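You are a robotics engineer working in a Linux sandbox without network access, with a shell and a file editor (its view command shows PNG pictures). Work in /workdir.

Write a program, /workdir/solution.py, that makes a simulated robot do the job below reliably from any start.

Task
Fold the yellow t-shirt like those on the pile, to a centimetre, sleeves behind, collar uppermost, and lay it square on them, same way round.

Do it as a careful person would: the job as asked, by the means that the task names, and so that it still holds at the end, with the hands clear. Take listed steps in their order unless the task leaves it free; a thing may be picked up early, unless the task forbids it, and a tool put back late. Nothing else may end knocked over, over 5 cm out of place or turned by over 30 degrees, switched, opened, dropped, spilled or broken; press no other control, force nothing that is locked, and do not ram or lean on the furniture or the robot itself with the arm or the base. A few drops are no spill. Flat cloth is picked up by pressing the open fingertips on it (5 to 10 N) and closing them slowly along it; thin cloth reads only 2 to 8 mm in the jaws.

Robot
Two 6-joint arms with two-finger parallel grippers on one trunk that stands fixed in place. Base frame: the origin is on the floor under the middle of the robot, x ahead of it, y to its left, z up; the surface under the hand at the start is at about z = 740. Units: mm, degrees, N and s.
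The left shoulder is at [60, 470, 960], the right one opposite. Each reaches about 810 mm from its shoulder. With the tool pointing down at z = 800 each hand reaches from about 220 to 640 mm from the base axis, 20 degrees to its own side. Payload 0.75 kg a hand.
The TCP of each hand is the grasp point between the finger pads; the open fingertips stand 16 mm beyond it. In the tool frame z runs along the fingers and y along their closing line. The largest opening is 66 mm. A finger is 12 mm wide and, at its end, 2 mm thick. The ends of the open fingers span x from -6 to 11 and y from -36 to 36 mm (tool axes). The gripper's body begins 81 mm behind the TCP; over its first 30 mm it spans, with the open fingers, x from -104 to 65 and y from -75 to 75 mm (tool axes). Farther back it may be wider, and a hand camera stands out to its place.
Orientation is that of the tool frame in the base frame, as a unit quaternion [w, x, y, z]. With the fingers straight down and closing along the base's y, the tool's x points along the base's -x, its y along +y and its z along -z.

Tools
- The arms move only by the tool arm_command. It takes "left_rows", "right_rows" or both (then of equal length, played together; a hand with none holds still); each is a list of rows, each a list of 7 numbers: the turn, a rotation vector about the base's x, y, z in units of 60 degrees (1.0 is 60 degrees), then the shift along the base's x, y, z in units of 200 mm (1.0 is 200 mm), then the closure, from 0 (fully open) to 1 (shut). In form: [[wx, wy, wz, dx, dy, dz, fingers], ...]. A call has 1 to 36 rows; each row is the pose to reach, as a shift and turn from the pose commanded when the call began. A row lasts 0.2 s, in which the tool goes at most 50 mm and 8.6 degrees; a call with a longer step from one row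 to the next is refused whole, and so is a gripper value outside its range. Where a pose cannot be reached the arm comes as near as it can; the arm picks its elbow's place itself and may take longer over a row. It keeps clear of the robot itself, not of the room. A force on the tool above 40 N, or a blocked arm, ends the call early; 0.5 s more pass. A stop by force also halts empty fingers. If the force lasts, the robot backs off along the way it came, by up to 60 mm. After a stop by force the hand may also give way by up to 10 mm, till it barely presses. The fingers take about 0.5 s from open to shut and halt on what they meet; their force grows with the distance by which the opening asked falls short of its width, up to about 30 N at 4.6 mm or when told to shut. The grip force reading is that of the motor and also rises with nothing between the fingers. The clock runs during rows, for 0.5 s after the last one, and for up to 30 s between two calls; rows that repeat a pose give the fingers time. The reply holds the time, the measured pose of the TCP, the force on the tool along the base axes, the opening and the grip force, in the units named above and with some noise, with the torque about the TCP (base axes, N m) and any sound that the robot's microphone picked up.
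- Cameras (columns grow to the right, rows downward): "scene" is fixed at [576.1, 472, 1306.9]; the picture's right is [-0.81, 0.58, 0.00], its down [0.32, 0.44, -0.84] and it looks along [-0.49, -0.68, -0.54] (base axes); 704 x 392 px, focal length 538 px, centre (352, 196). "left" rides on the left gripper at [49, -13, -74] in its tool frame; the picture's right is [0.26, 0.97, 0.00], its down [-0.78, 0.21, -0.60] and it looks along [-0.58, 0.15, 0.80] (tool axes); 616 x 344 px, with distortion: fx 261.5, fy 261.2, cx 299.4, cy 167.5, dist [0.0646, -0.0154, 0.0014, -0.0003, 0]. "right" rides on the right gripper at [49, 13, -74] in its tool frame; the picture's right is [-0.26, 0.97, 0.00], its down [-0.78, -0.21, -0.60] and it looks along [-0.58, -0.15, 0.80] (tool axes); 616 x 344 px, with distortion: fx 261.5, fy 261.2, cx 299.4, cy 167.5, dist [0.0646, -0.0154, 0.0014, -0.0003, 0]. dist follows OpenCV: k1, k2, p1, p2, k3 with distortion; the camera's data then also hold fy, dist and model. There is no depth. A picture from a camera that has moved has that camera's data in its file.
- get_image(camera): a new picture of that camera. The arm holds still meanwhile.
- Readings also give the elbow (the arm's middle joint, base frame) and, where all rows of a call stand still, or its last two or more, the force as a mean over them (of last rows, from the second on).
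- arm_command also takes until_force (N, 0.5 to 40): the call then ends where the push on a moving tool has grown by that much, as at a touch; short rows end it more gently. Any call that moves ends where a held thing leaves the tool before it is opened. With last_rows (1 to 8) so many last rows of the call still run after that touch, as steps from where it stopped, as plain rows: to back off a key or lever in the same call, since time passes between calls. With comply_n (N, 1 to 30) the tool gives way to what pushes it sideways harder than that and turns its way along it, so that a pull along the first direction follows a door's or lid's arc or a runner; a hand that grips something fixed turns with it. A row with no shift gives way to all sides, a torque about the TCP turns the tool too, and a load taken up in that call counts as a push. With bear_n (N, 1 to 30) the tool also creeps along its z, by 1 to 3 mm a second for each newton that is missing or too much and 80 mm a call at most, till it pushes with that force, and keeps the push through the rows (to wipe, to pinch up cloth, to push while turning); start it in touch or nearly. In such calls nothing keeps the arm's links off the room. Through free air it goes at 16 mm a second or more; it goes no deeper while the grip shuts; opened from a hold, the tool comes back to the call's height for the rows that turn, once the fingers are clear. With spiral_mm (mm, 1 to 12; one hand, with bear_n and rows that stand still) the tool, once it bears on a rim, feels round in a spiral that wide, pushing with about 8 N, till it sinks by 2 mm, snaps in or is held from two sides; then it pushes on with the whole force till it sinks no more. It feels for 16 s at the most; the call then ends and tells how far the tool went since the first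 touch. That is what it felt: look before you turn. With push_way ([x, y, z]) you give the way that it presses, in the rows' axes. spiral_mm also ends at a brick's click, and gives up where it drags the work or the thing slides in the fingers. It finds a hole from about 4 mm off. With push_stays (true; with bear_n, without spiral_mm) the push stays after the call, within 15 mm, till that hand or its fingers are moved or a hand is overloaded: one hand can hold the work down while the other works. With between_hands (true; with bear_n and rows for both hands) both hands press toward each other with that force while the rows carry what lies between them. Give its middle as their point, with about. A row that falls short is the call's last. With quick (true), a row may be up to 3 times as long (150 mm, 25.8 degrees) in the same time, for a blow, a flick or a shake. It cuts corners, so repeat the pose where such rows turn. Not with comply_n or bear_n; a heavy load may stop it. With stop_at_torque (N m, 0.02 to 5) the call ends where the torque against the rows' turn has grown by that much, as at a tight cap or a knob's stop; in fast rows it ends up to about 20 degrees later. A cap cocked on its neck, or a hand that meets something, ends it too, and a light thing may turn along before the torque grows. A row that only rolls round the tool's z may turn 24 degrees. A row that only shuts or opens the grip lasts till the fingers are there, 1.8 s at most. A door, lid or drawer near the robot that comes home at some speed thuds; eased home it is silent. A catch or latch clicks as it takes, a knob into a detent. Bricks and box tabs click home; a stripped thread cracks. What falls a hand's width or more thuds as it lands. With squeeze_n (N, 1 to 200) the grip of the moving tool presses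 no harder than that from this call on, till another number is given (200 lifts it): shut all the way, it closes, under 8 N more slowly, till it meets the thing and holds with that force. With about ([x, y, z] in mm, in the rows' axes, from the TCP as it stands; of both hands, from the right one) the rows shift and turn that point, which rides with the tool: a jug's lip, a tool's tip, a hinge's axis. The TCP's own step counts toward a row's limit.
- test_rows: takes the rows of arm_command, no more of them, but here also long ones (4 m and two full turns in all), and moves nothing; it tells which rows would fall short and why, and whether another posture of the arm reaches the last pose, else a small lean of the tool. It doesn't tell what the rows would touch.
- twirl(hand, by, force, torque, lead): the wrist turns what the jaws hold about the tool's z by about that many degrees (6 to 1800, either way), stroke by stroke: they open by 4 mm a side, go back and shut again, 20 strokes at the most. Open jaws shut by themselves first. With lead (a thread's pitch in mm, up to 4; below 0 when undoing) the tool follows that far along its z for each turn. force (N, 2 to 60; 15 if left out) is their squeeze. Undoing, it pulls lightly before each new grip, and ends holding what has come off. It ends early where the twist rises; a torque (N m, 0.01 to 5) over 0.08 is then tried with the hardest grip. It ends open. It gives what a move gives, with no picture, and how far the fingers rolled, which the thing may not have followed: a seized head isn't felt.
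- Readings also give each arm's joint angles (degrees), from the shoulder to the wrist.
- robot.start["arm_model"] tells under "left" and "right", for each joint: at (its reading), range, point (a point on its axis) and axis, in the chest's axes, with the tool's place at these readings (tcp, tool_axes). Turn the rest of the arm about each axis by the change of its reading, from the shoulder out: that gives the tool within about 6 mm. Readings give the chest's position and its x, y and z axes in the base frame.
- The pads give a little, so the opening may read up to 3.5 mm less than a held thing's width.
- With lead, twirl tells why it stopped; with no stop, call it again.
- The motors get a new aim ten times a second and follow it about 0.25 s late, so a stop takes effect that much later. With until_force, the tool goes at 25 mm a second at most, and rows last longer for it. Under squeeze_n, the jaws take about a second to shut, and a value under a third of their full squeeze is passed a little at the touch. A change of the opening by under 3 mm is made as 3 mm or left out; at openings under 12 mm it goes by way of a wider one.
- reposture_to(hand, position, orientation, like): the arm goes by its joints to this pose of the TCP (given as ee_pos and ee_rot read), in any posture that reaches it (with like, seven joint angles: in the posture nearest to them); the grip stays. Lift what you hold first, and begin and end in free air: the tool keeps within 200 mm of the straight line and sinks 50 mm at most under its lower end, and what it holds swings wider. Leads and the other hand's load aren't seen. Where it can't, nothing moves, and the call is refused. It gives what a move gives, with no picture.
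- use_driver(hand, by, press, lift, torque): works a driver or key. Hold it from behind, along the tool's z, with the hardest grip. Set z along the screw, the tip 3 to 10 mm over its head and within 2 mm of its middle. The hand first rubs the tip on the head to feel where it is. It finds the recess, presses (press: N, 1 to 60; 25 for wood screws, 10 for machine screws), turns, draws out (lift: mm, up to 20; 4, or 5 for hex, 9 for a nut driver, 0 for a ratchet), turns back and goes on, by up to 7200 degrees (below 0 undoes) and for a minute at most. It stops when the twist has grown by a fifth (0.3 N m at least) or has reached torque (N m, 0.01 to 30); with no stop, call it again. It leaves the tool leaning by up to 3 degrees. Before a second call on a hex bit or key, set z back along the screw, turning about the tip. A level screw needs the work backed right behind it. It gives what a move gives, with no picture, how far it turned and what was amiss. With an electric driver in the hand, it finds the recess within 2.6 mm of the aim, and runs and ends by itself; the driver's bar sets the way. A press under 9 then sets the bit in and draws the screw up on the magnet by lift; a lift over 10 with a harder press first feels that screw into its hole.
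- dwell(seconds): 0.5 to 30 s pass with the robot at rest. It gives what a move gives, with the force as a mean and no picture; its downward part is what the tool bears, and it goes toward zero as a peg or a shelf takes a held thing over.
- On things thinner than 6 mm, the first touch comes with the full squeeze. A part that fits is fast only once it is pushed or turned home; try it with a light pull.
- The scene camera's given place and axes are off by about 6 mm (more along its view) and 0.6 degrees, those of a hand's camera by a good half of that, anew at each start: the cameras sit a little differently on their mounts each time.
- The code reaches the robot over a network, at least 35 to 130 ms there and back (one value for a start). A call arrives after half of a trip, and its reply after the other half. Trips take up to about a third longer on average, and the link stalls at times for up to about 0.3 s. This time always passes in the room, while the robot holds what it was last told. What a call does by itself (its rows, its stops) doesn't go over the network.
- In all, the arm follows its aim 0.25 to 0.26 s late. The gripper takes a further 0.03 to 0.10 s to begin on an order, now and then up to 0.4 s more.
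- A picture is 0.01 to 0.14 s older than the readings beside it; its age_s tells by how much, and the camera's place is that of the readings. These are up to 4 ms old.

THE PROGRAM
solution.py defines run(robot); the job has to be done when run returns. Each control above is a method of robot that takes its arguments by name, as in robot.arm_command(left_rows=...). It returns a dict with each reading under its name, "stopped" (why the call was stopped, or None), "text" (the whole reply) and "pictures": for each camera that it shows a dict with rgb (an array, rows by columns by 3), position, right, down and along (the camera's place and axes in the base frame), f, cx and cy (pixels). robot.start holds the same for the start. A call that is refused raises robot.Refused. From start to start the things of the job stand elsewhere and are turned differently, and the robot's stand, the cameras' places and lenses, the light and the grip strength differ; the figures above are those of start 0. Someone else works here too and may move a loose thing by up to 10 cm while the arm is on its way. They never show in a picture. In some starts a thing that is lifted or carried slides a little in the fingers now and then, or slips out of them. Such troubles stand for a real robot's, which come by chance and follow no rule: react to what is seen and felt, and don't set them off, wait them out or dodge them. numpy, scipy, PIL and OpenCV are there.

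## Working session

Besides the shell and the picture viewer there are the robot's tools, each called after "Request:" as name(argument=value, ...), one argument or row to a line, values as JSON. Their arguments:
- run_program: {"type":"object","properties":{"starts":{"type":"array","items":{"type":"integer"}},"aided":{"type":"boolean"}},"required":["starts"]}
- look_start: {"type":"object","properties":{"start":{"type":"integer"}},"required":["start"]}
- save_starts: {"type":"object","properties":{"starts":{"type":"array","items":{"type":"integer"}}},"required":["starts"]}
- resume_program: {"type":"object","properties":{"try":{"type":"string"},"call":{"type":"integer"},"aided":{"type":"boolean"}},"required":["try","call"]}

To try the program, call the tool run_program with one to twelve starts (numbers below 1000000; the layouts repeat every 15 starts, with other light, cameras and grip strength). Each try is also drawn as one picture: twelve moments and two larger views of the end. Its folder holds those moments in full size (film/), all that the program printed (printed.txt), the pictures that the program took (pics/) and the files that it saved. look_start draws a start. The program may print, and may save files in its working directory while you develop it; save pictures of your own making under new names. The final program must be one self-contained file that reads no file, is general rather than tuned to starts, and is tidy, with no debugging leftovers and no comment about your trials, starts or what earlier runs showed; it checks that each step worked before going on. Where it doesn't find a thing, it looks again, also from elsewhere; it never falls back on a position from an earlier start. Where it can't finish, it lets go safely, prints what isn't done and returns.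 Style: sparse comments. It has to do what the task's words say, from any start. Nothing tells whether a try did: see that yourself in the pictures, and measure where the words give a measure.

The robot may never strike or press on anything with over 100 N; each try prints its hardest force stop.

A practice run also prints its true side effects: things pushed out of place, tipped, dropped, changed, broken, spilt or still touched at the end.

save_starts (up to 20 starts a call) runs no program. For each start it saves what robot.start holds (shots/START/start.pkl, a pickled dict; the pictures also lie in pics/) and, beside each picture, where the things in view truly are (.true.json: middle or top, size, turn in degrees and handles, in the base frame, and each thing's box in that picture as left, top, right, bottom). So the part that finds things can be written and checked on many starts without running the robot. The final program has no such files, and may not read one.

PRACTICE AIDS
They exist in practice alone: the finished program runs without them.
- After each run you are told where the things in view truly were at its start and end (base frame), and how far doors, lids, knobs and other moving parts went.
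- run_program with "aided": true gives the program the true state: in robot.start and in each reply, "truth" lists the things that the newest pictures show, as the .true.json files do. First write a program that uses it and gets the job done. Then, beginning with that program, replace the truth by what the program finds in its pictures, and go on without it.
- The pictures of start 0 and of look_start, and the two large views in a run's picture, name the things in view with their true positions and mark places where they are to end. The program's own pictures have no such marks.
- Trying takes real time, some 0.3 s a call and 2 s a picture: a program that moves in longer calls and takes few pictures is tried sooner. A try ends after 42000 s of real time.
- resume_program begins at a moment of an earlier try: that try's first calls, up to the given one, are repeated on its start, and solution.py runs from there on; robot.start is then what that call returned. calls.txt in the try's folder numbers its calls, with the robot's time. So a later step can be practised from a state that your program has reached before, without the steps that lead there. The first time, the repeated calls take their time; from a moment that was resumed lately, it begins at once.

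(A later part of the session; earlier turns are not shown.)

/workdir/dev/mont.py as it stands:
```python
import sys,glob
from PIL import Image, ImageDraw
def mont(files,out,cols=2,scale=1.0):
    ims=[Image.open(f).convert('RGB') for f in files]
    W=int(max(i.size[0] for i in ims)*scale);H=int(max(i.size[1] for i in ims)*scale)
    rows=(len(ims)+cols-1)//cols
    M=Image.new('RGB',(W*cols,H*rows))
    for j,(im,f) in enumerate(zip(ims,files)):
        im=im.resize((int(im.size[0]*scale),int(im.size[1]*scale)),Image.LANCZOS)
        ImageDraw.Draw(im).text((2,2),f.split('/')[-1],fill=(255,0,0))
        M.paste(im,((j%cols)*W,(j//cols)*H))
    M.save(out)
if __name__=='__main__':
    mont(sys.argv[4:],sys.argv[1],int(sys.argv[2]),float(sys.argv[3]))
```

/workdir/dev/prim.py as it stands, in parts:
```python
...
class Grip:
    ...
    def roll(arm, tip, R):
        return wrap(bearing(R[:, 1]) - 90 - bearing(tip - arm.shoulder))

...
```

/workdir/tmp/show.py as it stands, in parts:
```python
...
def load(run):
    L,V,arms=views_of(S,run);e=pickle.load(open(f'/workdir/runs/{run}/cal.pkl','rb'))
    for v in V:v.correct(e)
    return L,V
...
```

View /workdir/tmp/b.png

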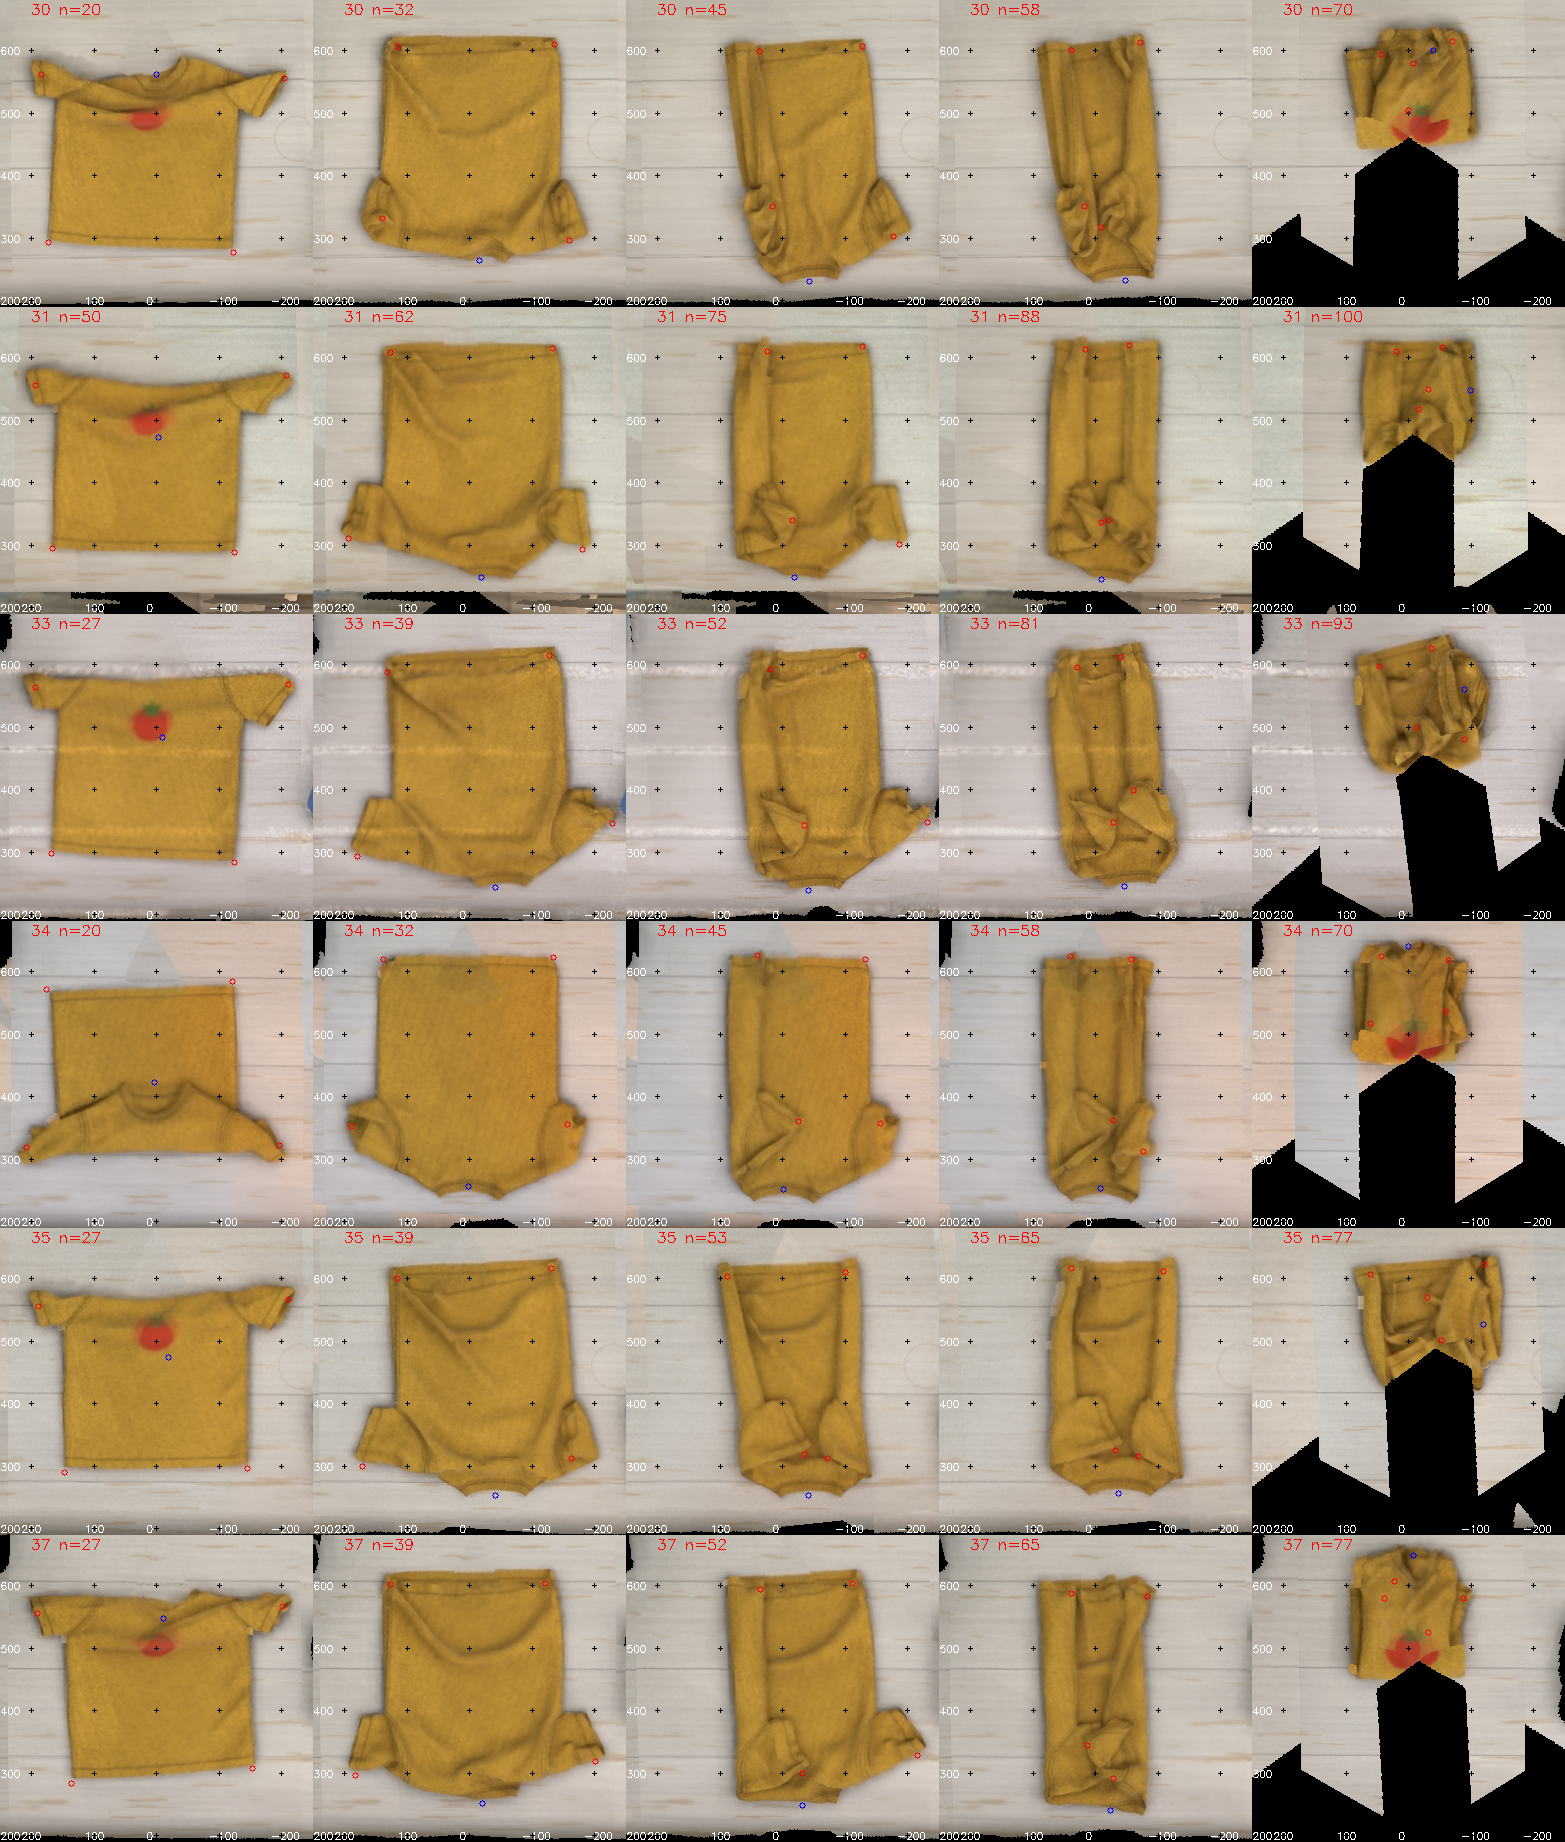

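View /workdir/tmp/a.png

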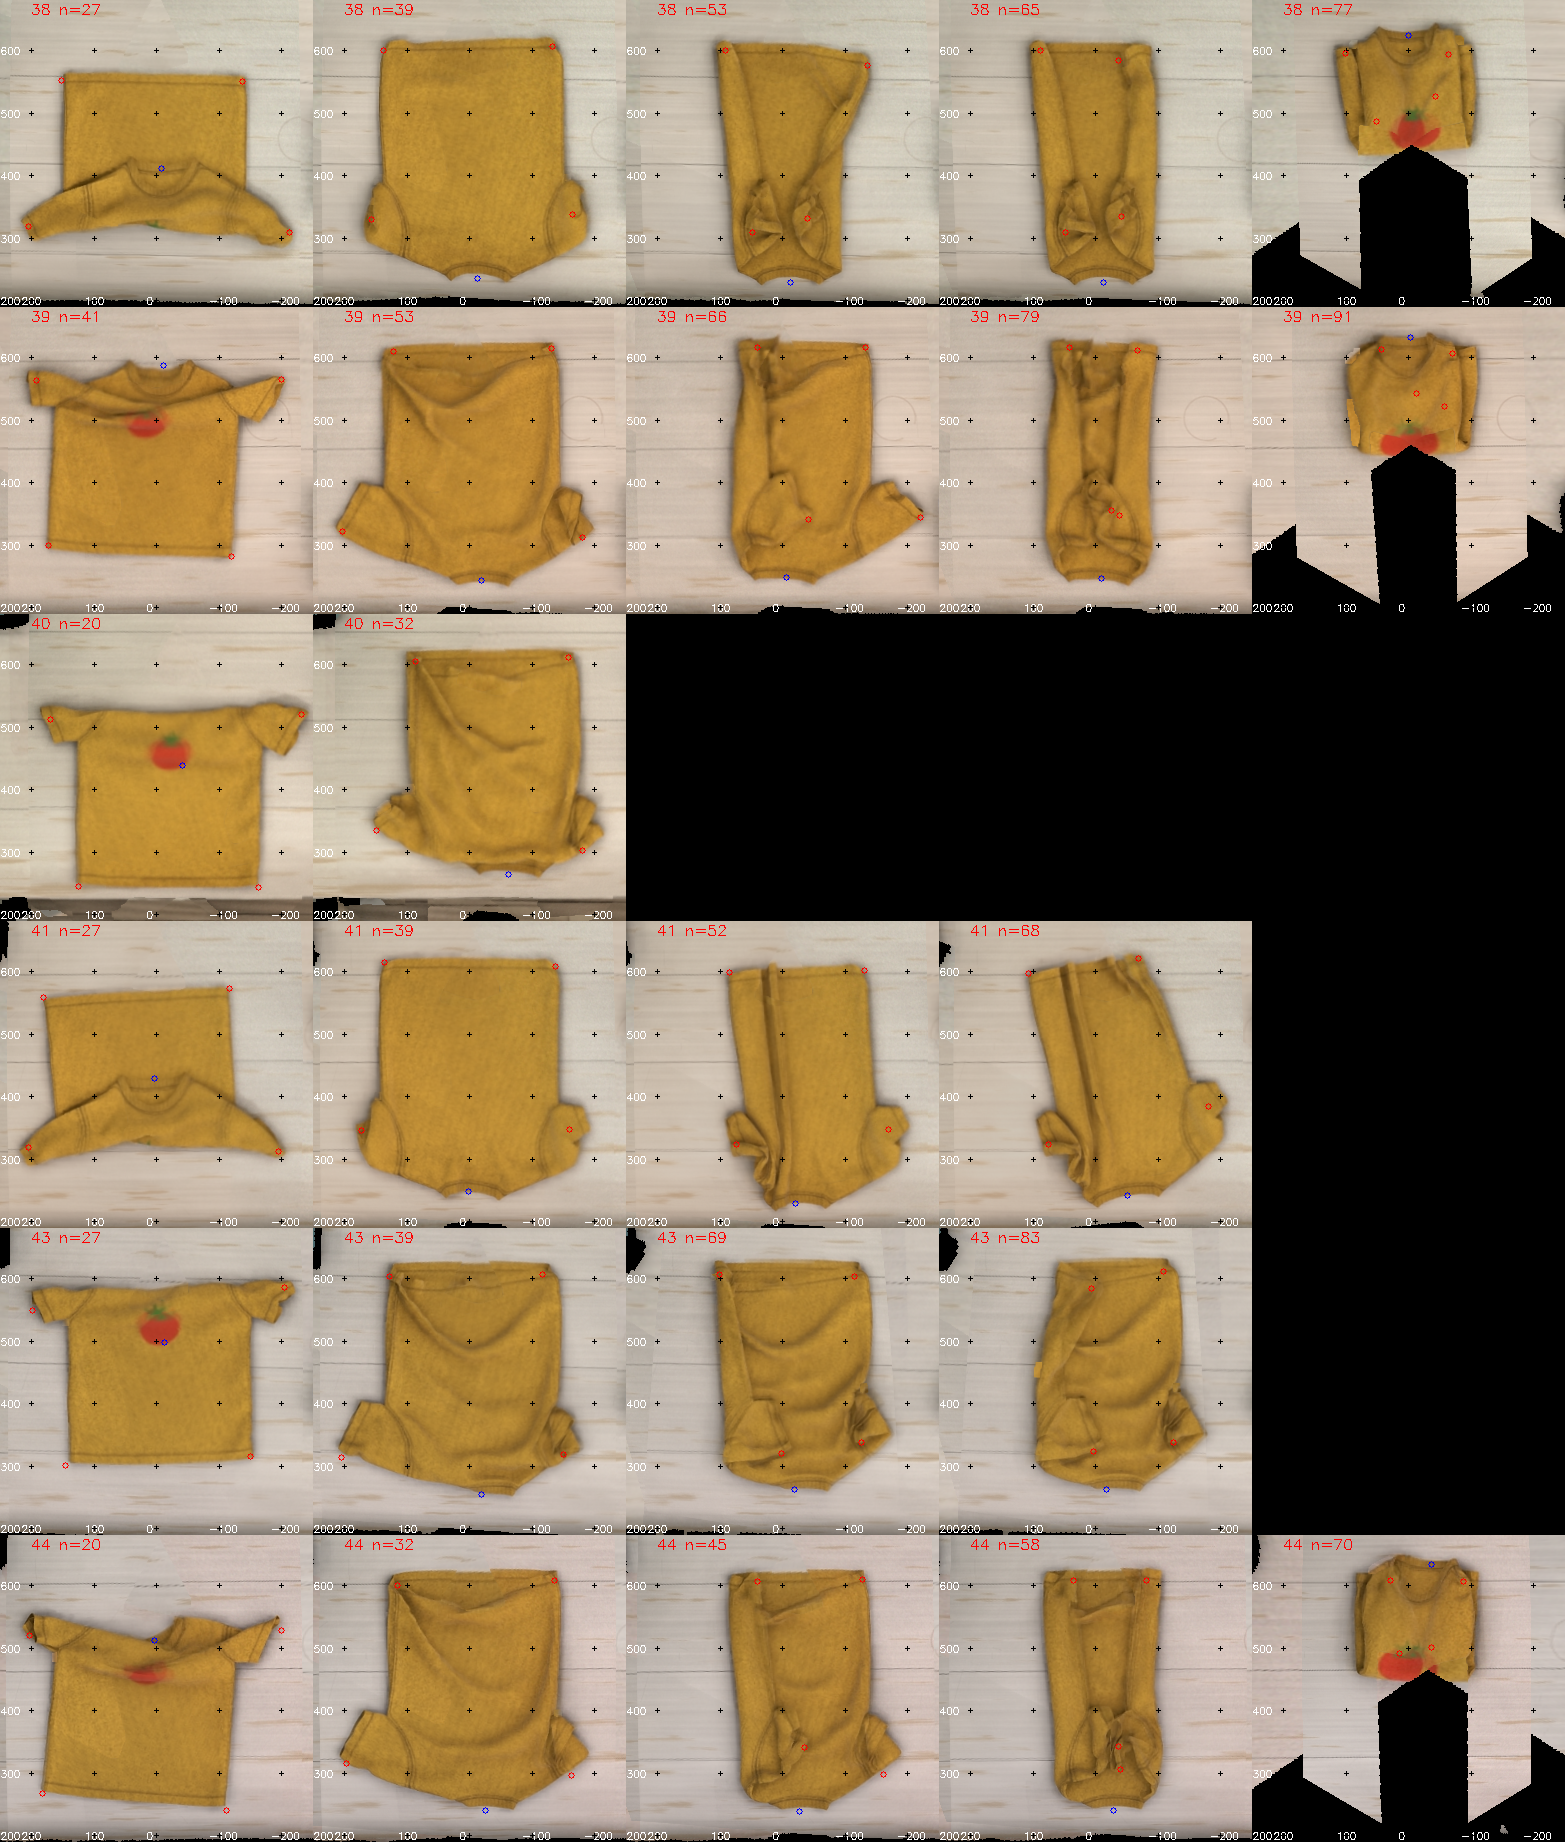

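```bash
cd /workdir; cat > tmp/pin.py <<'E'
import sys,pickle,numpy as np
from scipy.spatial.transform import Rotation
for run in sys.argv[1:]:
    L=[d for d in pickle.load(open(f'/workdir/runs/{run}/log.pkl','rb')) if d['tag']=='arm_command'];line=run[9:]+':'
    for a,b,c in zip(L,L[1:],L[2:]):
        o=''
        for h in('left','right'):
            r=b['args'].get(h+'_rows')
            if r and r[-1][6]==1 and a[h+'_opening']>15 and a[h+'_ee_pos'][2]<860:
                R=Rotation.from_quat(np.roll(a[h+'_ee_rot'],-1)).as_matrix()
                o+=' %sz%dF%d %.1f>%.1f'%(h[0],a[h+'_ee_pos'][2]+16*R[2,2]-740,a[h+'_contact_force'][2],b[h+'_opening'],c[h+'_opening'])
        if o:line+='|'+o+('!' if b['stopped'] else '')
    print(line)
E
python3 tmp/pin.py 015_start{30,31,33,34,35,37,38,39,41,43,44}; for k in 30 34 37 38 39 44; do ls runs/015_start$k/pics/*scene.png | tail -1; done > tmp/l.txt; python3 dev/mont.py tmp/a.png 3 0.85 $(cat tmp/l.txt); grep -h -A1 "TRANSFER" runs/015_start{30,34,37,38,39,44}/notes.txt | cut -c1-150
```

```text
30:| lz1F9 4.2>39.0 rz0F25 1.6>39.7| lz0F13 3.5>2.2 rz2F18 2.6>2.2| lz4F8 2.2>2.2 rz-3F11 2.2>2.2| lz5F6 2.6>2.6 rz0F13 2.2>2.2| lz4F8 2.2>2.2 rz2F20 3.2>3.2| lz1F9 2.6>2.6 rz7F17 7.0>6.4
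31:| lz3F17 5.0>39.2 rz18F24 39.7>39.4!| lz2F14 2.4>2.2 rz6F2 3.5>3.5| lz4F10 2.4>2.4 rz7F9 2.2>2.0| lz6F11 2.5>2.3 rz5F4 2.2>2.2| lz3F14 0.0>0.0 rz6F2 3.2>3.1| lz4F11 3.1>2.9 rz15F13 4.6>4.6
33:| lz3F10 4.3>39.4 rz0F15 2.9>39.7| lz5F11 1.7>1.2 rz0F10 2.6>2.6| lz2F8 2.6>2.6 rz2F7 2.0>2.0| lz27F1 25.5>12.5 rz5F13 24.9>12.5| lz23F2 12.5>1.2 rz5F16 12.5>4.1| lz12F2 0.0>0.0 rz2F2 2.0>2.0| lz9F3 1.7>1.7 rz3F8 0.0>0.0
34:| lz2F10 4.1>39.8 rz3F10 2.1>40.0| lz0F9 2.3>2.3 rz5F6 2.5>2.5| lz5F11 2.3>2.3 rz13F7 3.9>2.8| lz4F7 2.3>2.1 rz9F9 2.3>2.3| lz1F9 2.3>2.3 rz4F12 2.5>2.1| lz5F12 1.8>1.8 rz13F12 0.0>0.0
35:| lz2F10 3.9>39.8 rz0F9 3.7>39.6| lz3F11 1.5>0.9 rz1F9 2.6>2.6| lz1F8 3.7>3.6 rz1F10 4.1>4.1| lz6F10 4.2>4.2| lz2F6 0.0>0.0 rz1F9 2.7>2.6| lz3F10 1.9>1.5 rz2F5 2.0>2.0
37:| lz3F10 4.6>39.4 rz4F14 2.2>39.2| lz6F10 2.2>2.2 rz6F13 2.4>2.2| lz1F7 2.2>2.2 rz6F8 2.4>2.4| lz4F6 2.4>2.4 rz3F10 2.2>2.2| lz6F12 3.0>2.7 rz6F12 2.7>2.4| lz7F9 4.6>4.6 rz7F11 3.0>2.4
38:| lz1F12 3.9>39.4 rz0F11 2.7>39.8| lz1F9 2.0>2.0 rz0F3 3.5>3.5| lz4F13 3.1>3.1 rz3F9 4.3>4.3| rz3F5 2.3>2.3| lz3F13 2.7>2.3 rz2F7 3.1>3.1| lz4F12 3.1>3.1 rz5F9 7.0>6.6
39:| lz5F18 4.0>40.0 rz6F11 2.2>39.2| lz4F18 1.8>1.8 rz7F8 2.5>2.5| lz5F12 1.4>1.4 rz7F10 1.8>1.8| lz15F7 2.5>2.2 rz3F7 1.8>1.8| lz5F13 2.2>2.2 rz8F6 3.2>3.2| lz12F14 7.2>4.3 rz14F13 3.2>2.9
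41:| lz3F10 3.8>39.7 rz3F10 1.9>40.0| lz0F7 2.2>2.2 rz4F6 2.6>2.6| lz7F8 2.2>2.2 rz6F8 2.2>2.2| lz19F3 25.9>0.0 rz5F9 24.6>2.2| lz19F2 0.0>0.0 rz5F12 2.2>2.2
43:| lz1F8 4.1>40.0 rz3F13 3.3>39.3| lz3F9 2.2>2.1 rz4F11 2.9>2.8| lz1F11 3.5>3.5 rz4F11 4.1>4.1| lz4F7 4.1>4.1 rz19F2 0.0>0.0
44:| lz1F12 4.5>39.5 rz0F14 1.8>39.5| lz2F12 2.1>1.8 rz3F16 3.5>3.1| lz3F7 2.1>2.1 rz1F10 3.5>3.5| lz3F7 2.4>2.1 rz1F9 2.1>2.1| lz2F9 2.1>2.1 rz4F10 3.1>3.1| lz7F16 6.3>6.3 rz7F12 7.0>6.6
TRANSFER 84.01045535753065
packet [530. -10.] [ 77.5 108.   84.5] [97.  88.5 90. ] [ 86.5  95.  104.5] [93.5 95.5 92. ]
--
TRANSFER 0.0
packet [538.  -2.] [ 81.5 111.5  82.5] [ 97.   89.  100.5] [86.  89.5 83.5] [79.5 85.  85. ]
--
TRANSFER 6.691557105488357
packet [536.  -0.] [102.  131.5  83. ] [108.5 119.  111.5] [88.  91.5 89. ] [90.  87.  90.5]
--
TRANSFER 0.0
packet [527.  -0.] [ 86.  134.5  91. ] [106.5  98.   95.5] [ 95.5 103.5 108. ] [101.5 101.   98.5]
--
TRANSFER 27.338681327203645
packet [528.  -5.] [ 81.  146.5  80. ] [ 98.  99. 104.] [90.5 96.5 99.5] [92.5 92.  95. ]
--
TRANSFER 39.112438313778966
packet [533. -14.] [ 84.5 117.5  80. ] [102. 104. 100.] [ 96.5 101.5  95. ] [90.5 93.  97. ]
```

View /workdir/tmp/a.png

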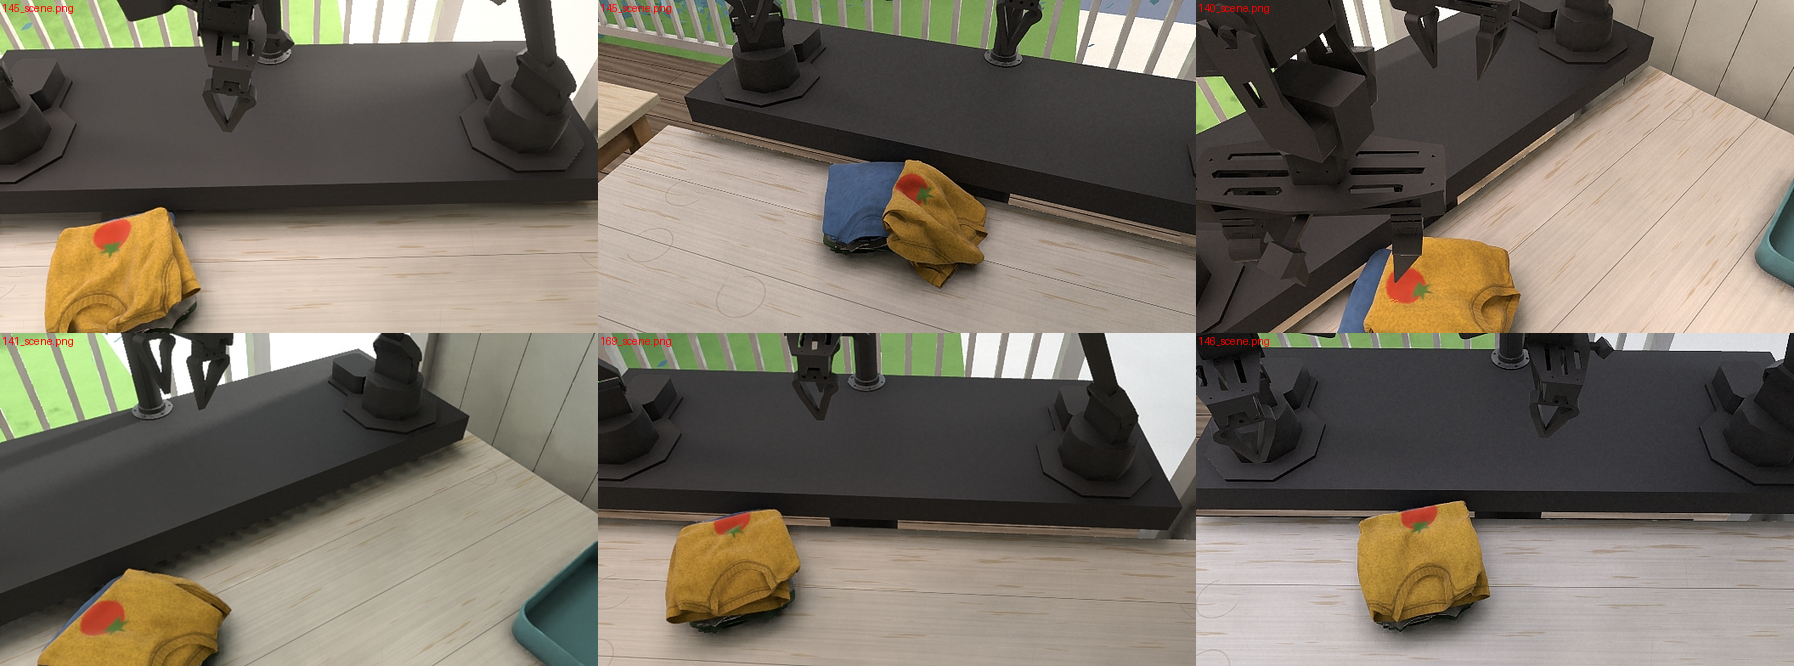

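```bash
cd /workdir; ls; ls dev tmp runs; wc -l dev/*.py; cat mk.sh
```

```text
dev
mk.sh
pics
runs
shots
solution.py
start0
tmp
dev:
ba.py
core.py
cover.py
dbg.py
e1.py
e2.py
e3.py
e4.py
e5.py
e6.py
e7.py
e8.py
e9.py
fit.py
kin.py
lib0.py
mock.py
mont.py
off.py
prim.py
push.py
see.py
shape.py
vis.py

runs:
002_start1
003_start0
004_start5
005_start0
005_start11
005_start5
005_start8
006_start0
006_start1
006_start10
006_start11
006_start14
006_start3
006_start4
006_start5
007_start0
008_start5
009_start15
009_start18
009_start19
009_start20
009_start22
009_start23
009_start24
009_start25
009_start26
009_start27
009_start28
009_start29
010_start26
011_start26
012_start26
013_start26
014_start26
015_start30
015_start31
015_start33
015_start34
015_start35
015_start37
015_start38
015_start39
015_start40
015_start41
015_start43
015_start44

tmp:
a.png
b.png
ba0.pkl
cal.pkl
cal6.pkl
dry.py
l.txt
lay.png
log.pkl
m0.png
m1.png
notes.txt
piles.pkl
pin.py
show.py
t1.py
t2.py
t3.py
t4.py
t5.py
t6.py
t7.py
  101 dev/ba.py
  214 dev/core.py
   27 dev/cover.py
   89 dev/dbg.py
   15 dev/e1.py
   24 dev/e2.py
   73 dev/e3.py
   50 dev/e4.py
   46 dev/e5.py
  155 dev/e6.py
   53 dev/e7.py
   69 dev/e8.py
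  171 dev/e9.py
   28 dev/fit.py
   13 dev/kin.py
  131 dev/lib0.py
   31 dev/mock.py
   14 dev/mont.py
   51 dev/off.py
   95 dev/prim.py
   96 dev/push.py
  146 dev/see.py
   90 dev/shape.py
   18 dev/vis.py
 1800 total
cd /workdir/dev; cat core.py see.py shape.py prim.py push.py dbg.py $1.py > ../solution.py
```

```bash
cd /workdir; cat dev/core.py dev/see.py
```

```text
import functools
import itertools
import re

import cv2
import numpy as np
from scipy import ndimage, optimize
from scipy.spatial.transform import Rotation

HANDS = ("left", "right")
SIDE = {"left": 1, "right": -1}
TABLE = 740.0
UP = np.array([0.0, 0.0, 1.0])
TIP = 16.0
JAW = 66.0


class Trouble(Exception):
    pass


def unit(v):
    v = np.asarray(v, float)
    return v / (np.linalg.norm(v, axis=-1, keepdims=True) + 1e-9)


def heading(deg):
    return np.array([np.cos(np.radians(deg)), np.sin(np.radians(deg))])


def bearing(v):
    return np.degrees(np.arctan2(v[1], v[0]))


def wrap(deg):
    return (deg + 180) % 360 - 180


def at(xy, height):
    return np.array([xy[0], xy[1], TABLE + height])


def turn(rotvec_deg):
    return Rotation.from_rotvec(rotvec_deg, degrees=True).as_matrix()


def turn_between(a, b):
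    return Rotation.from_matrix(b @ a.T).as_rotvec(degrees=True)


def tool(yaw, lean=0.0):
    """Fingers down, closing across the heading yaw, with their tips swung ahead by lean."""
    return turn([0, 0, yaw]) @ turn([0, -lean, 0]) @ np.diag([-1.0, 1.0, -1.0])


class Arm:
    """Reach and calibration of one arm. Poses are those of the point between the fingertips."""

    def __init__(self, hand, start):
        model = start["arm_model"][hand]
        points = np.array(model["point"]) + start["chest position"]
        self.shoulder = points[1]
        self.upper = np.linalg.norm(points[3] - points[1])
        self.fore = np.linalg.norm(points[5] - points[3])
        self.length = np.linalg.norm(np.array(model["tcp"]) - model["point"][5]) + TIP
        self.offsets = np.zeros(6)

    def chain(self, tip, R):
        """Joint axes, points on them, and the room left to the arm's limits (about mm)."""
        wrist = tip - self.length * R[:, 2]
        d = wrist - self.shoulder
        span, out = np.linalg.norm(d), unit(d * [1, 1, 0])
        a, b = self.upper, self.fore
        bend = np.arccos(np.clip((a * a + span * span - b * b) / (2 * a * span), -1, 1))
        drop = np.arctan2(d @ out, d[2]) - bend
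        elbow = self.shoulder + a * (np.sin(drop) * out + np.cos(drop) * UP)
        across, forearm = np.cross(UP, out), unit(wrist - elbow)
        hinge = unit(np.cross(forearm, R[:, 2]))
        pitch = np.degrees(np.arccos(np.clip(forearm @ R[:, 2], -1, 1)))
        roll = np.degrees(np.arccos(np.clip(hinge @ R[:, 1], -1, 1)))
        room = min(a + b - 6 - span, 3 * (80 - np.degrees(drop)), 3 * (123 - pitch), 3 * (pitch - 12),
                   3 * (165 - roll), d @ out - 90)
        axes = np.array([UP, across, across, forearm, hinge, R[:, 2]])
        return axes, np.array([self.shoulder, self.shoulder, elbow, wrist, wrist, wrist]), room

    def room(self, tip, R):
        return self.chain(tip, R)[2]

    def error(self, tip, R):
        """Turn (degrees) and shift from the read pose to the true one."""
        axes, points, _ = self.chain(tip, R)
        return self.offsets @ axes, np.radians(self.offsets) @ np.cross(axes, tip - points)

    def reachable(self, tip, R, need=8.0):
        """R, leaned from or to the shoulder as far as it takes to reach tip."""
        axis = np.cross(unit((tip - self.shoulder) * [1, 1, 0]), UP)
        tried = []
        for deg in sorted(range(-30, 62, 2), key=abs):
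            Q = turn(axis * deg) @ R
            tried.append((self.room(tip, Q), Q))
            if tried[-1][0] >= need:
                break
        return max(tried, key=lambda t: t[0])[1]


class Rig:
    """Moves both hands along paths given as true fingertip poses."""

    def __init__(self, robot):
        self.robot = robot
        self.reply = robot.start
        self.arms = {h: Arm(h, robot.start) for h in HANDS}
        self.told = {h: self.read(h) for h in HANDS}
        self.goal = {h: self.pose(h) for h in HANDS}
        self.trim = {h: np.zeros(3) for h in HANDS}
        self.closure = {h: float(np.clip(1 - self.opening(h) / JAW, 0, 1)) for h in HANDS}
        self.errors = np.zeros(len(View.SPREAD))

    def adopt(self, errors):
        self.errors = errors
        for h in HANDS:
            self.arms[h].offsets = errors[View.ERRORS[h]][:6]
            self.goal[h] = self.pose(h)

    def read(self, hand):
        R = Rotation.from_quat(np.roll(self.reply[hand + "_ee_rot"], -1)).as_matrix()
        return np.array(self.reply[hand + "_ee_pos"]) + TIP * R[:, 2], R

    def pose(self, hand):
        tip, R = self.read(hand)
        spin, shift = self.arms[hand].error(tip, R)
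        return tip + shift, turn(spin) @ R

    def tip(self, hand):
        return self.pose(hand)[0]

    def opening(self, hand):
        return self.reply[hand + "_opening"]

    def force(self, hand):
        return np.array(self.reply[hand + "_contact_force"])

    def aim(self, hand, tip, R):
        R = self.arms[hand].reachable(tip, R)
        spin, shift = self.arms[hand].error(tip, R)
        return tip - shift + self.trim[hand], turn(-spin) @ R

    def follow(self, paths, speed=45.0):
        """paths: hand -> waypoints (tip, R, closure), passed together; None keeps a value. False if stopped."""
        aims, closure = [], dict(self.closure)
        for i in range(max(map(len, paths.values()))):
            legs = {}
            for h, path in paths.items():
                begin = (*self.goal[h], closure[h])
                given = (*path[min(i, len(path) - 1)], None, None)
                end = [old if new is None else new for old, new in zip(begin, given)]
                legs[h] = begin, end, turn_between(begin[1], end[1])
                self.goal[h], closure[h] = (np.array(end[0], float), end[1]), end[2]
            steps = max(max(np.linalg.norm(e[0] - b[0]) / speed, np.linalg.norm(w) / 8) for b, e, w in legs.values())
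            for u in np.linspace(0, 1, max(1, int(np.ceil(steps - 1e-6))) + 1)[1:]:
                aims.append({h: (*self.aim(h, b[0] + u * (e[0] - b[0]), turn(u * w) @ b[1]), b[2] + u * (e[2] - b[2]))
                             for h, (b, e, w) in legs.items()})
        while aims:
            rows, reached = self._rows(aims)
            done = self._send(rows)
            if self.reply["stopped"]:
                for h in paths:
                    self.goal[h], self.trim[h] = self.pose(h), np.zeros(3)
                return False
            aims = aims[max(1, reached[done - 1]):]
        return True

    def _rows(self, aims):
        """The next call's rows, in steps short enough, and how many aims each row has reached."""
        rows, reached = [{h: (*self.told[h], self.closure[h]) for h in aims[0]}], []
        for count, aim in enumerate(aims):
            last = rows[-1]
            spins = {h: turn_between(last[h][1], aim[h][1]) for h in aim}
            parts = int(np.ceil(max(max((np.linalg.norm(aim[h][0] - last[h][0]) + 2.5) / 49.5,
                                        np.linalg.norm(spins[h]) / 8.5) for h in aim)))
            for u in np.linspace(0, 1, parts + 1)[1:]:
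                rows.append({h: (tip + u * (aim[h][0] - tip), turn(u * spins[h]) @ R, c + u * (aim[h][2] - c))
                             for h, (tip, R, c) in last.items()})
                reached.append(count + (u == 1))
        return rows[1:37], reached

    def _send(self, rows):
        """Plays the rows and tells how many of them were done."""
        call = {}
        for h in rows[0]:
            tip0, R0 = self.told[h]
            call[h + "_rows"] = [[*map(float, turn_between(R0, R) / 60),
                                  *map(float, (tip - tip0 - TIP * (R - R0)[:, 2]) / 200),
                                  float(np.clip(closure, 0, 1))] for tip, R, closure in (row[h] for row in rows)]
        self.reply = self.robot.arm_command(**call)
        cut = re.search(r"(?:stopped in|out of reach).*?row (\d+)", self.reply["text"])
        done = int(np.clip(int(cut.group(1)), 1, len(rows))) if cut else len(rows)
        for h, (tip, R, closure) in rows[done - 1].items():
            self.told[h] = self.read(h) if cut or self.reply["stopped"] else (tip, R)
            self.closure[h] = closure
        return done

    def move(self, goals, speed=45.0):
        return self.follow({h: [g] for h, g in goals.items()}, speed)

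    def take_up_error(self, hands, gain=0.8):
        """Lets the next aims make up for how far the hands rest beside their goals."""
        for h in hands:
            self.trim[h] = np.clip(self.trim[h] + gain * (self.goal[h][0] - self.tip(h)) * [1, 1, 0], -20, 20)

    def view(self, camera):
        picture = self.robot.get_image(camera=camera)["pictures"][camera]
        mount = (self.arms[camera], self.read(camera)) if camera in HANDS else ()
        return View(camera, picture, *mount).correct(self.errors)


class Grid:
    """A map of a level plane, seen from above: rows run along x, columns along y."""

    def __init__(self, low, high, step):
        self.low, self.step = np.array(low, float), step
        self.xy = np.stack(np.meshgrid(*(np.arange(a, b, step) for a, b in zip(low, high)), indexing="ij"), -1)
        self.shape = self.xy.shape[:2]

    def points(self, height):
        return np.dstack([self.xy, np.full(self.shape, TABLE + height)])

    def place(self, cells):
        return self.low + self.step * np.asarray(cells, float)

    def cells(self, xy):
        return (np.asarray(xy, float) - self.low) / self.step

    def sample(self, image, xy, outside=0.0):
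        cells = np.moveaxis(self.cells(xy), -1, 0)
        values = ndimage.map_coordinates(image, cells.reshape(2, -1), output=float, order=1, cval=outside)
        return values.reshape(cells.shape[1:])

    def draw(self, polygon):
        image = np.zeros(self.shape, np.uint8)
        cv2.fillPoly(image, [np.round(16 * self.cells(polygon)[:, ::-1]).astype(np.int32)], 1, shift=4)
        return image > 0


class View:
    """One picture. Its camera's pose is the given one, corrected by basis @ errors."""

    ERRORS = {"left": slice(0, 12), "right": slice(12, 24), "scene": slice(24, 30)}
    SPREAD = np.array(([2.5] * 6 + [0.3] * 3 + [2.0] * 3) * 2 + [0.5] * 3 + [5.0] * 3)

    def __init__(self, camera, picture, arm=None, hand_pose=None):
        self.camera, self.rgb = camera, picture["rgb"]
        self.focal = np.array([picture["f"], picture.get("fy", picture["f"])])
        self.centre = np.array([picture["cx"], picture["cy"]])
        self.dist = np.array(picture.get("dist", np.zeros(5)), float)
        self.given = np.stack([picture[k] for k in ("right", "down", "along")], 1), np.array(picture["position"])
        block = np.eye(6)
        if arm:
            axes, points, _ = arm.chain(*hand_pose)
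            joints = np.vstack([axes.T, np.radians(np.cross(axes, self.given[1] - points)).T])
            block = np.hstack([joints, np.kron(np.eye(2), hand_pose[1])])
        self.basis = np.zeros((6, len(self.SPREAD)))
        self.basis[:, self.ERRORS[camera]] = block
        self.R, self.eye = self.given

    def colours(self):
        return Colours(self)

    def correct(self, errors):
        change = self.basis @ errors
        self.R, self.eye = turn(change[:3]) @ self.given[0], self.given[1] + change[3:]
        return self

    def project(self, points):
        local = ((points - self.eye) @ self.R).astype(np.float32)
        x, y = np.moveaxis(local[..., :2] / np.maximum(local[..., 2:], 1e-3), -1, 0)
        r2 = np.minimum(x * x + y * y, 3)
        k1, k2, p1, p2, k3 = self.dist
        scale = 1 + r2 * (k1 + r2 * (k2 + r2 * k3))
        u = x * scale + 2 * p1 * x * y + p2 * (r2 + 2 * x * x)
        v = y * scale + 2 * p2 * x * y + p1 * (r2 + 2 * y * y)
        return np.where(r2[..., None] < 3, np.stack([u, v], -1) * self.focal + self.centre, -99).astype(np.float32)

    def warp(self, image, points):
        return cv2.remap(image, self.project(points), None, cv2.INTER_LINEAR)

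    def steepness(self, points):
        return unit(self.eye - points)[..., 2]

    def grain(self, grid):
        """The bare table's grain laid out on grid, and where it is seen."""
        rgb = cv2.GaussianBlur(self.rgb.astype(np.float32), (0, 0), 0.7) + 3
        warmth, light = np.log(rgb[..., 0] / rgb[..., 2]), rgb.mean(-1)
        bright = light > 0.55 * np.percentile(light, 85)
        usual = np.median(warmth[bright & (np.abs(warmth) < 0.5)])
        bare = cv2.erode(np.float32(bright & (warmth > usual - 0.15) & (warmth < usual + 0.45)), np.ones((7, 7)))
        points = grid.points(0)
        signal, bare = np.moveaxis(self.warp(np.dstack([warmth - 0.5 * np.log(light), bare]), points), -1, 0)
        seen = np.float32((bare > 0.99) & (self.steepness(points) > 0.43))
        fine, coarse = (blur(signal * seen, s) / (blur(seen, s) + 1e-6) for s in (0.8, 4))
        return np.clip(fine - coarse, -0.08, 0.08) * seen, seen


def blur(image, sigma):
    return cv2.GaussianBlur(np.asarray(image, np.float32), (0, 0), sigma)


def match_grain(first, second, reach, least, half=20):
    """Cells of the first map and the cells of the second that show the same patch of table."""
    (a, seen_a), (b, seen_b) = first, second
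    cover = np.minimum(*(cv2.blur(seen, (2 * half, 2 * half)) for seen in (seen_a, seen_b)))
    b = np.pad(b, reach)
    found = []
    for i, j in half * (1 + np.argwhere(cover[half:-half:half, half:-half:half] > 0.75)):
        score = cv2.matchTemplate(b[i - half:i + half + 2 * reach, j - half:j + half + 2 * reach],
                                  a[i - half:i + half, j - half:j + half], cv2.TM_CCORR_NORMED)
        p, q = np.unravel_index(score.argmax(), score.shape)
        if score[p, q] > least and 0 < min(p, q) and max(p, q) < 2 * reach:
            nudge = [(s[0] - s[2]) / (2 * (s[0] + s[2]) - 4 * s[1] - 1e-9)
                     for s in (score[p - 1:p + 2, q], score[p, q - 1:q + 2])]
            found.append([[i, j], [i + p - reach + nudge[0], j + q - reach + nudge[1]]])
    return np.reshape(found, (-1, 2, 2)) - 0.5


def calibrate(views, errors):
    """Joint and camera errors that make all views agree on the table's grain, and how many patches agree."""
    grid = Grid((180, -640), (820, 640), 2.0)
    basis = np.array([v.basis for v in views])
    for reach, least in ((24, 0.5), (14, 0.55), (6, 0.6), (3, 0.65)):
        maps = [v.correct(errors).grain(grid) for v in views]
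        index, rays = [], []
        for pair in itertools.combinations(range(len(views)), 2):
            for cells in match_grain(maps[pair[0]], maps[pair[1]], reach, least):
                index.append(pair)
                rays.append([(at(grid.place(c), 0) - views[k].eye) @ views[k].R for k, c in zip(pair, cells)])
        if len(index) < 20:
            return errors, 0
        index, rays = np.array(index), np.array(rays)
        for step in range(20):
            for v in views:
                v.correct(errors)
            eyes = np.array([v.eye for v in views])[index]
            sight = np.einsum("nkij,nkj->nki", np.array([v.R for v in views])[index], rays)
            sight *= (TABLE - eyes[..., 2:]) / sight[..., 2:]
            # The grain runs along y, so a match tells less in that direction.
            weights = np.array([1.0, 0.5])
            gap = np.diff((eyes + sight)[..., :2], axis=1)[:, 0] * weights
            moves = np.concatenate([np.radians(np.cross(np.eye(3), sight[:, :, None])),
                                    np.broadcast_to(np.eye(3), (*index.shape, 3, 3))], 2)
            moves = (moves - moves[..., 2:] * (sight / sight[..., 2:])[:, :, None])[..., :2] * weights
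            slope = np.diff(np.einsum("nkmi,nkmp->nkip", moves, basis[index]), axis=1)[:, 0]
            trust = 0.3 / (1 + (gap ** 2).sum(1) / max(1.0, reach * 0.8 ** step) ** 2)
            normal = np.einsum("n,nip,niq->pq", trust, slope, slope, optimize=True) + np.diag(View.SPREAD ** -2)
            pull = np.einsum("n,nip,ni->p", trust, slope, gap) + errors / View.SPREAD ** 2
            errors = errors - np.linalg.solve(normal, pull)
    for v in views:
        v.correct(errors)
    agreed = index[np.linalg.norm(gap, axis=1) < 2]
    return errors, min(sum(views[k].camera == hand for k in agreed.ravel()) for hand in HANDS)
```

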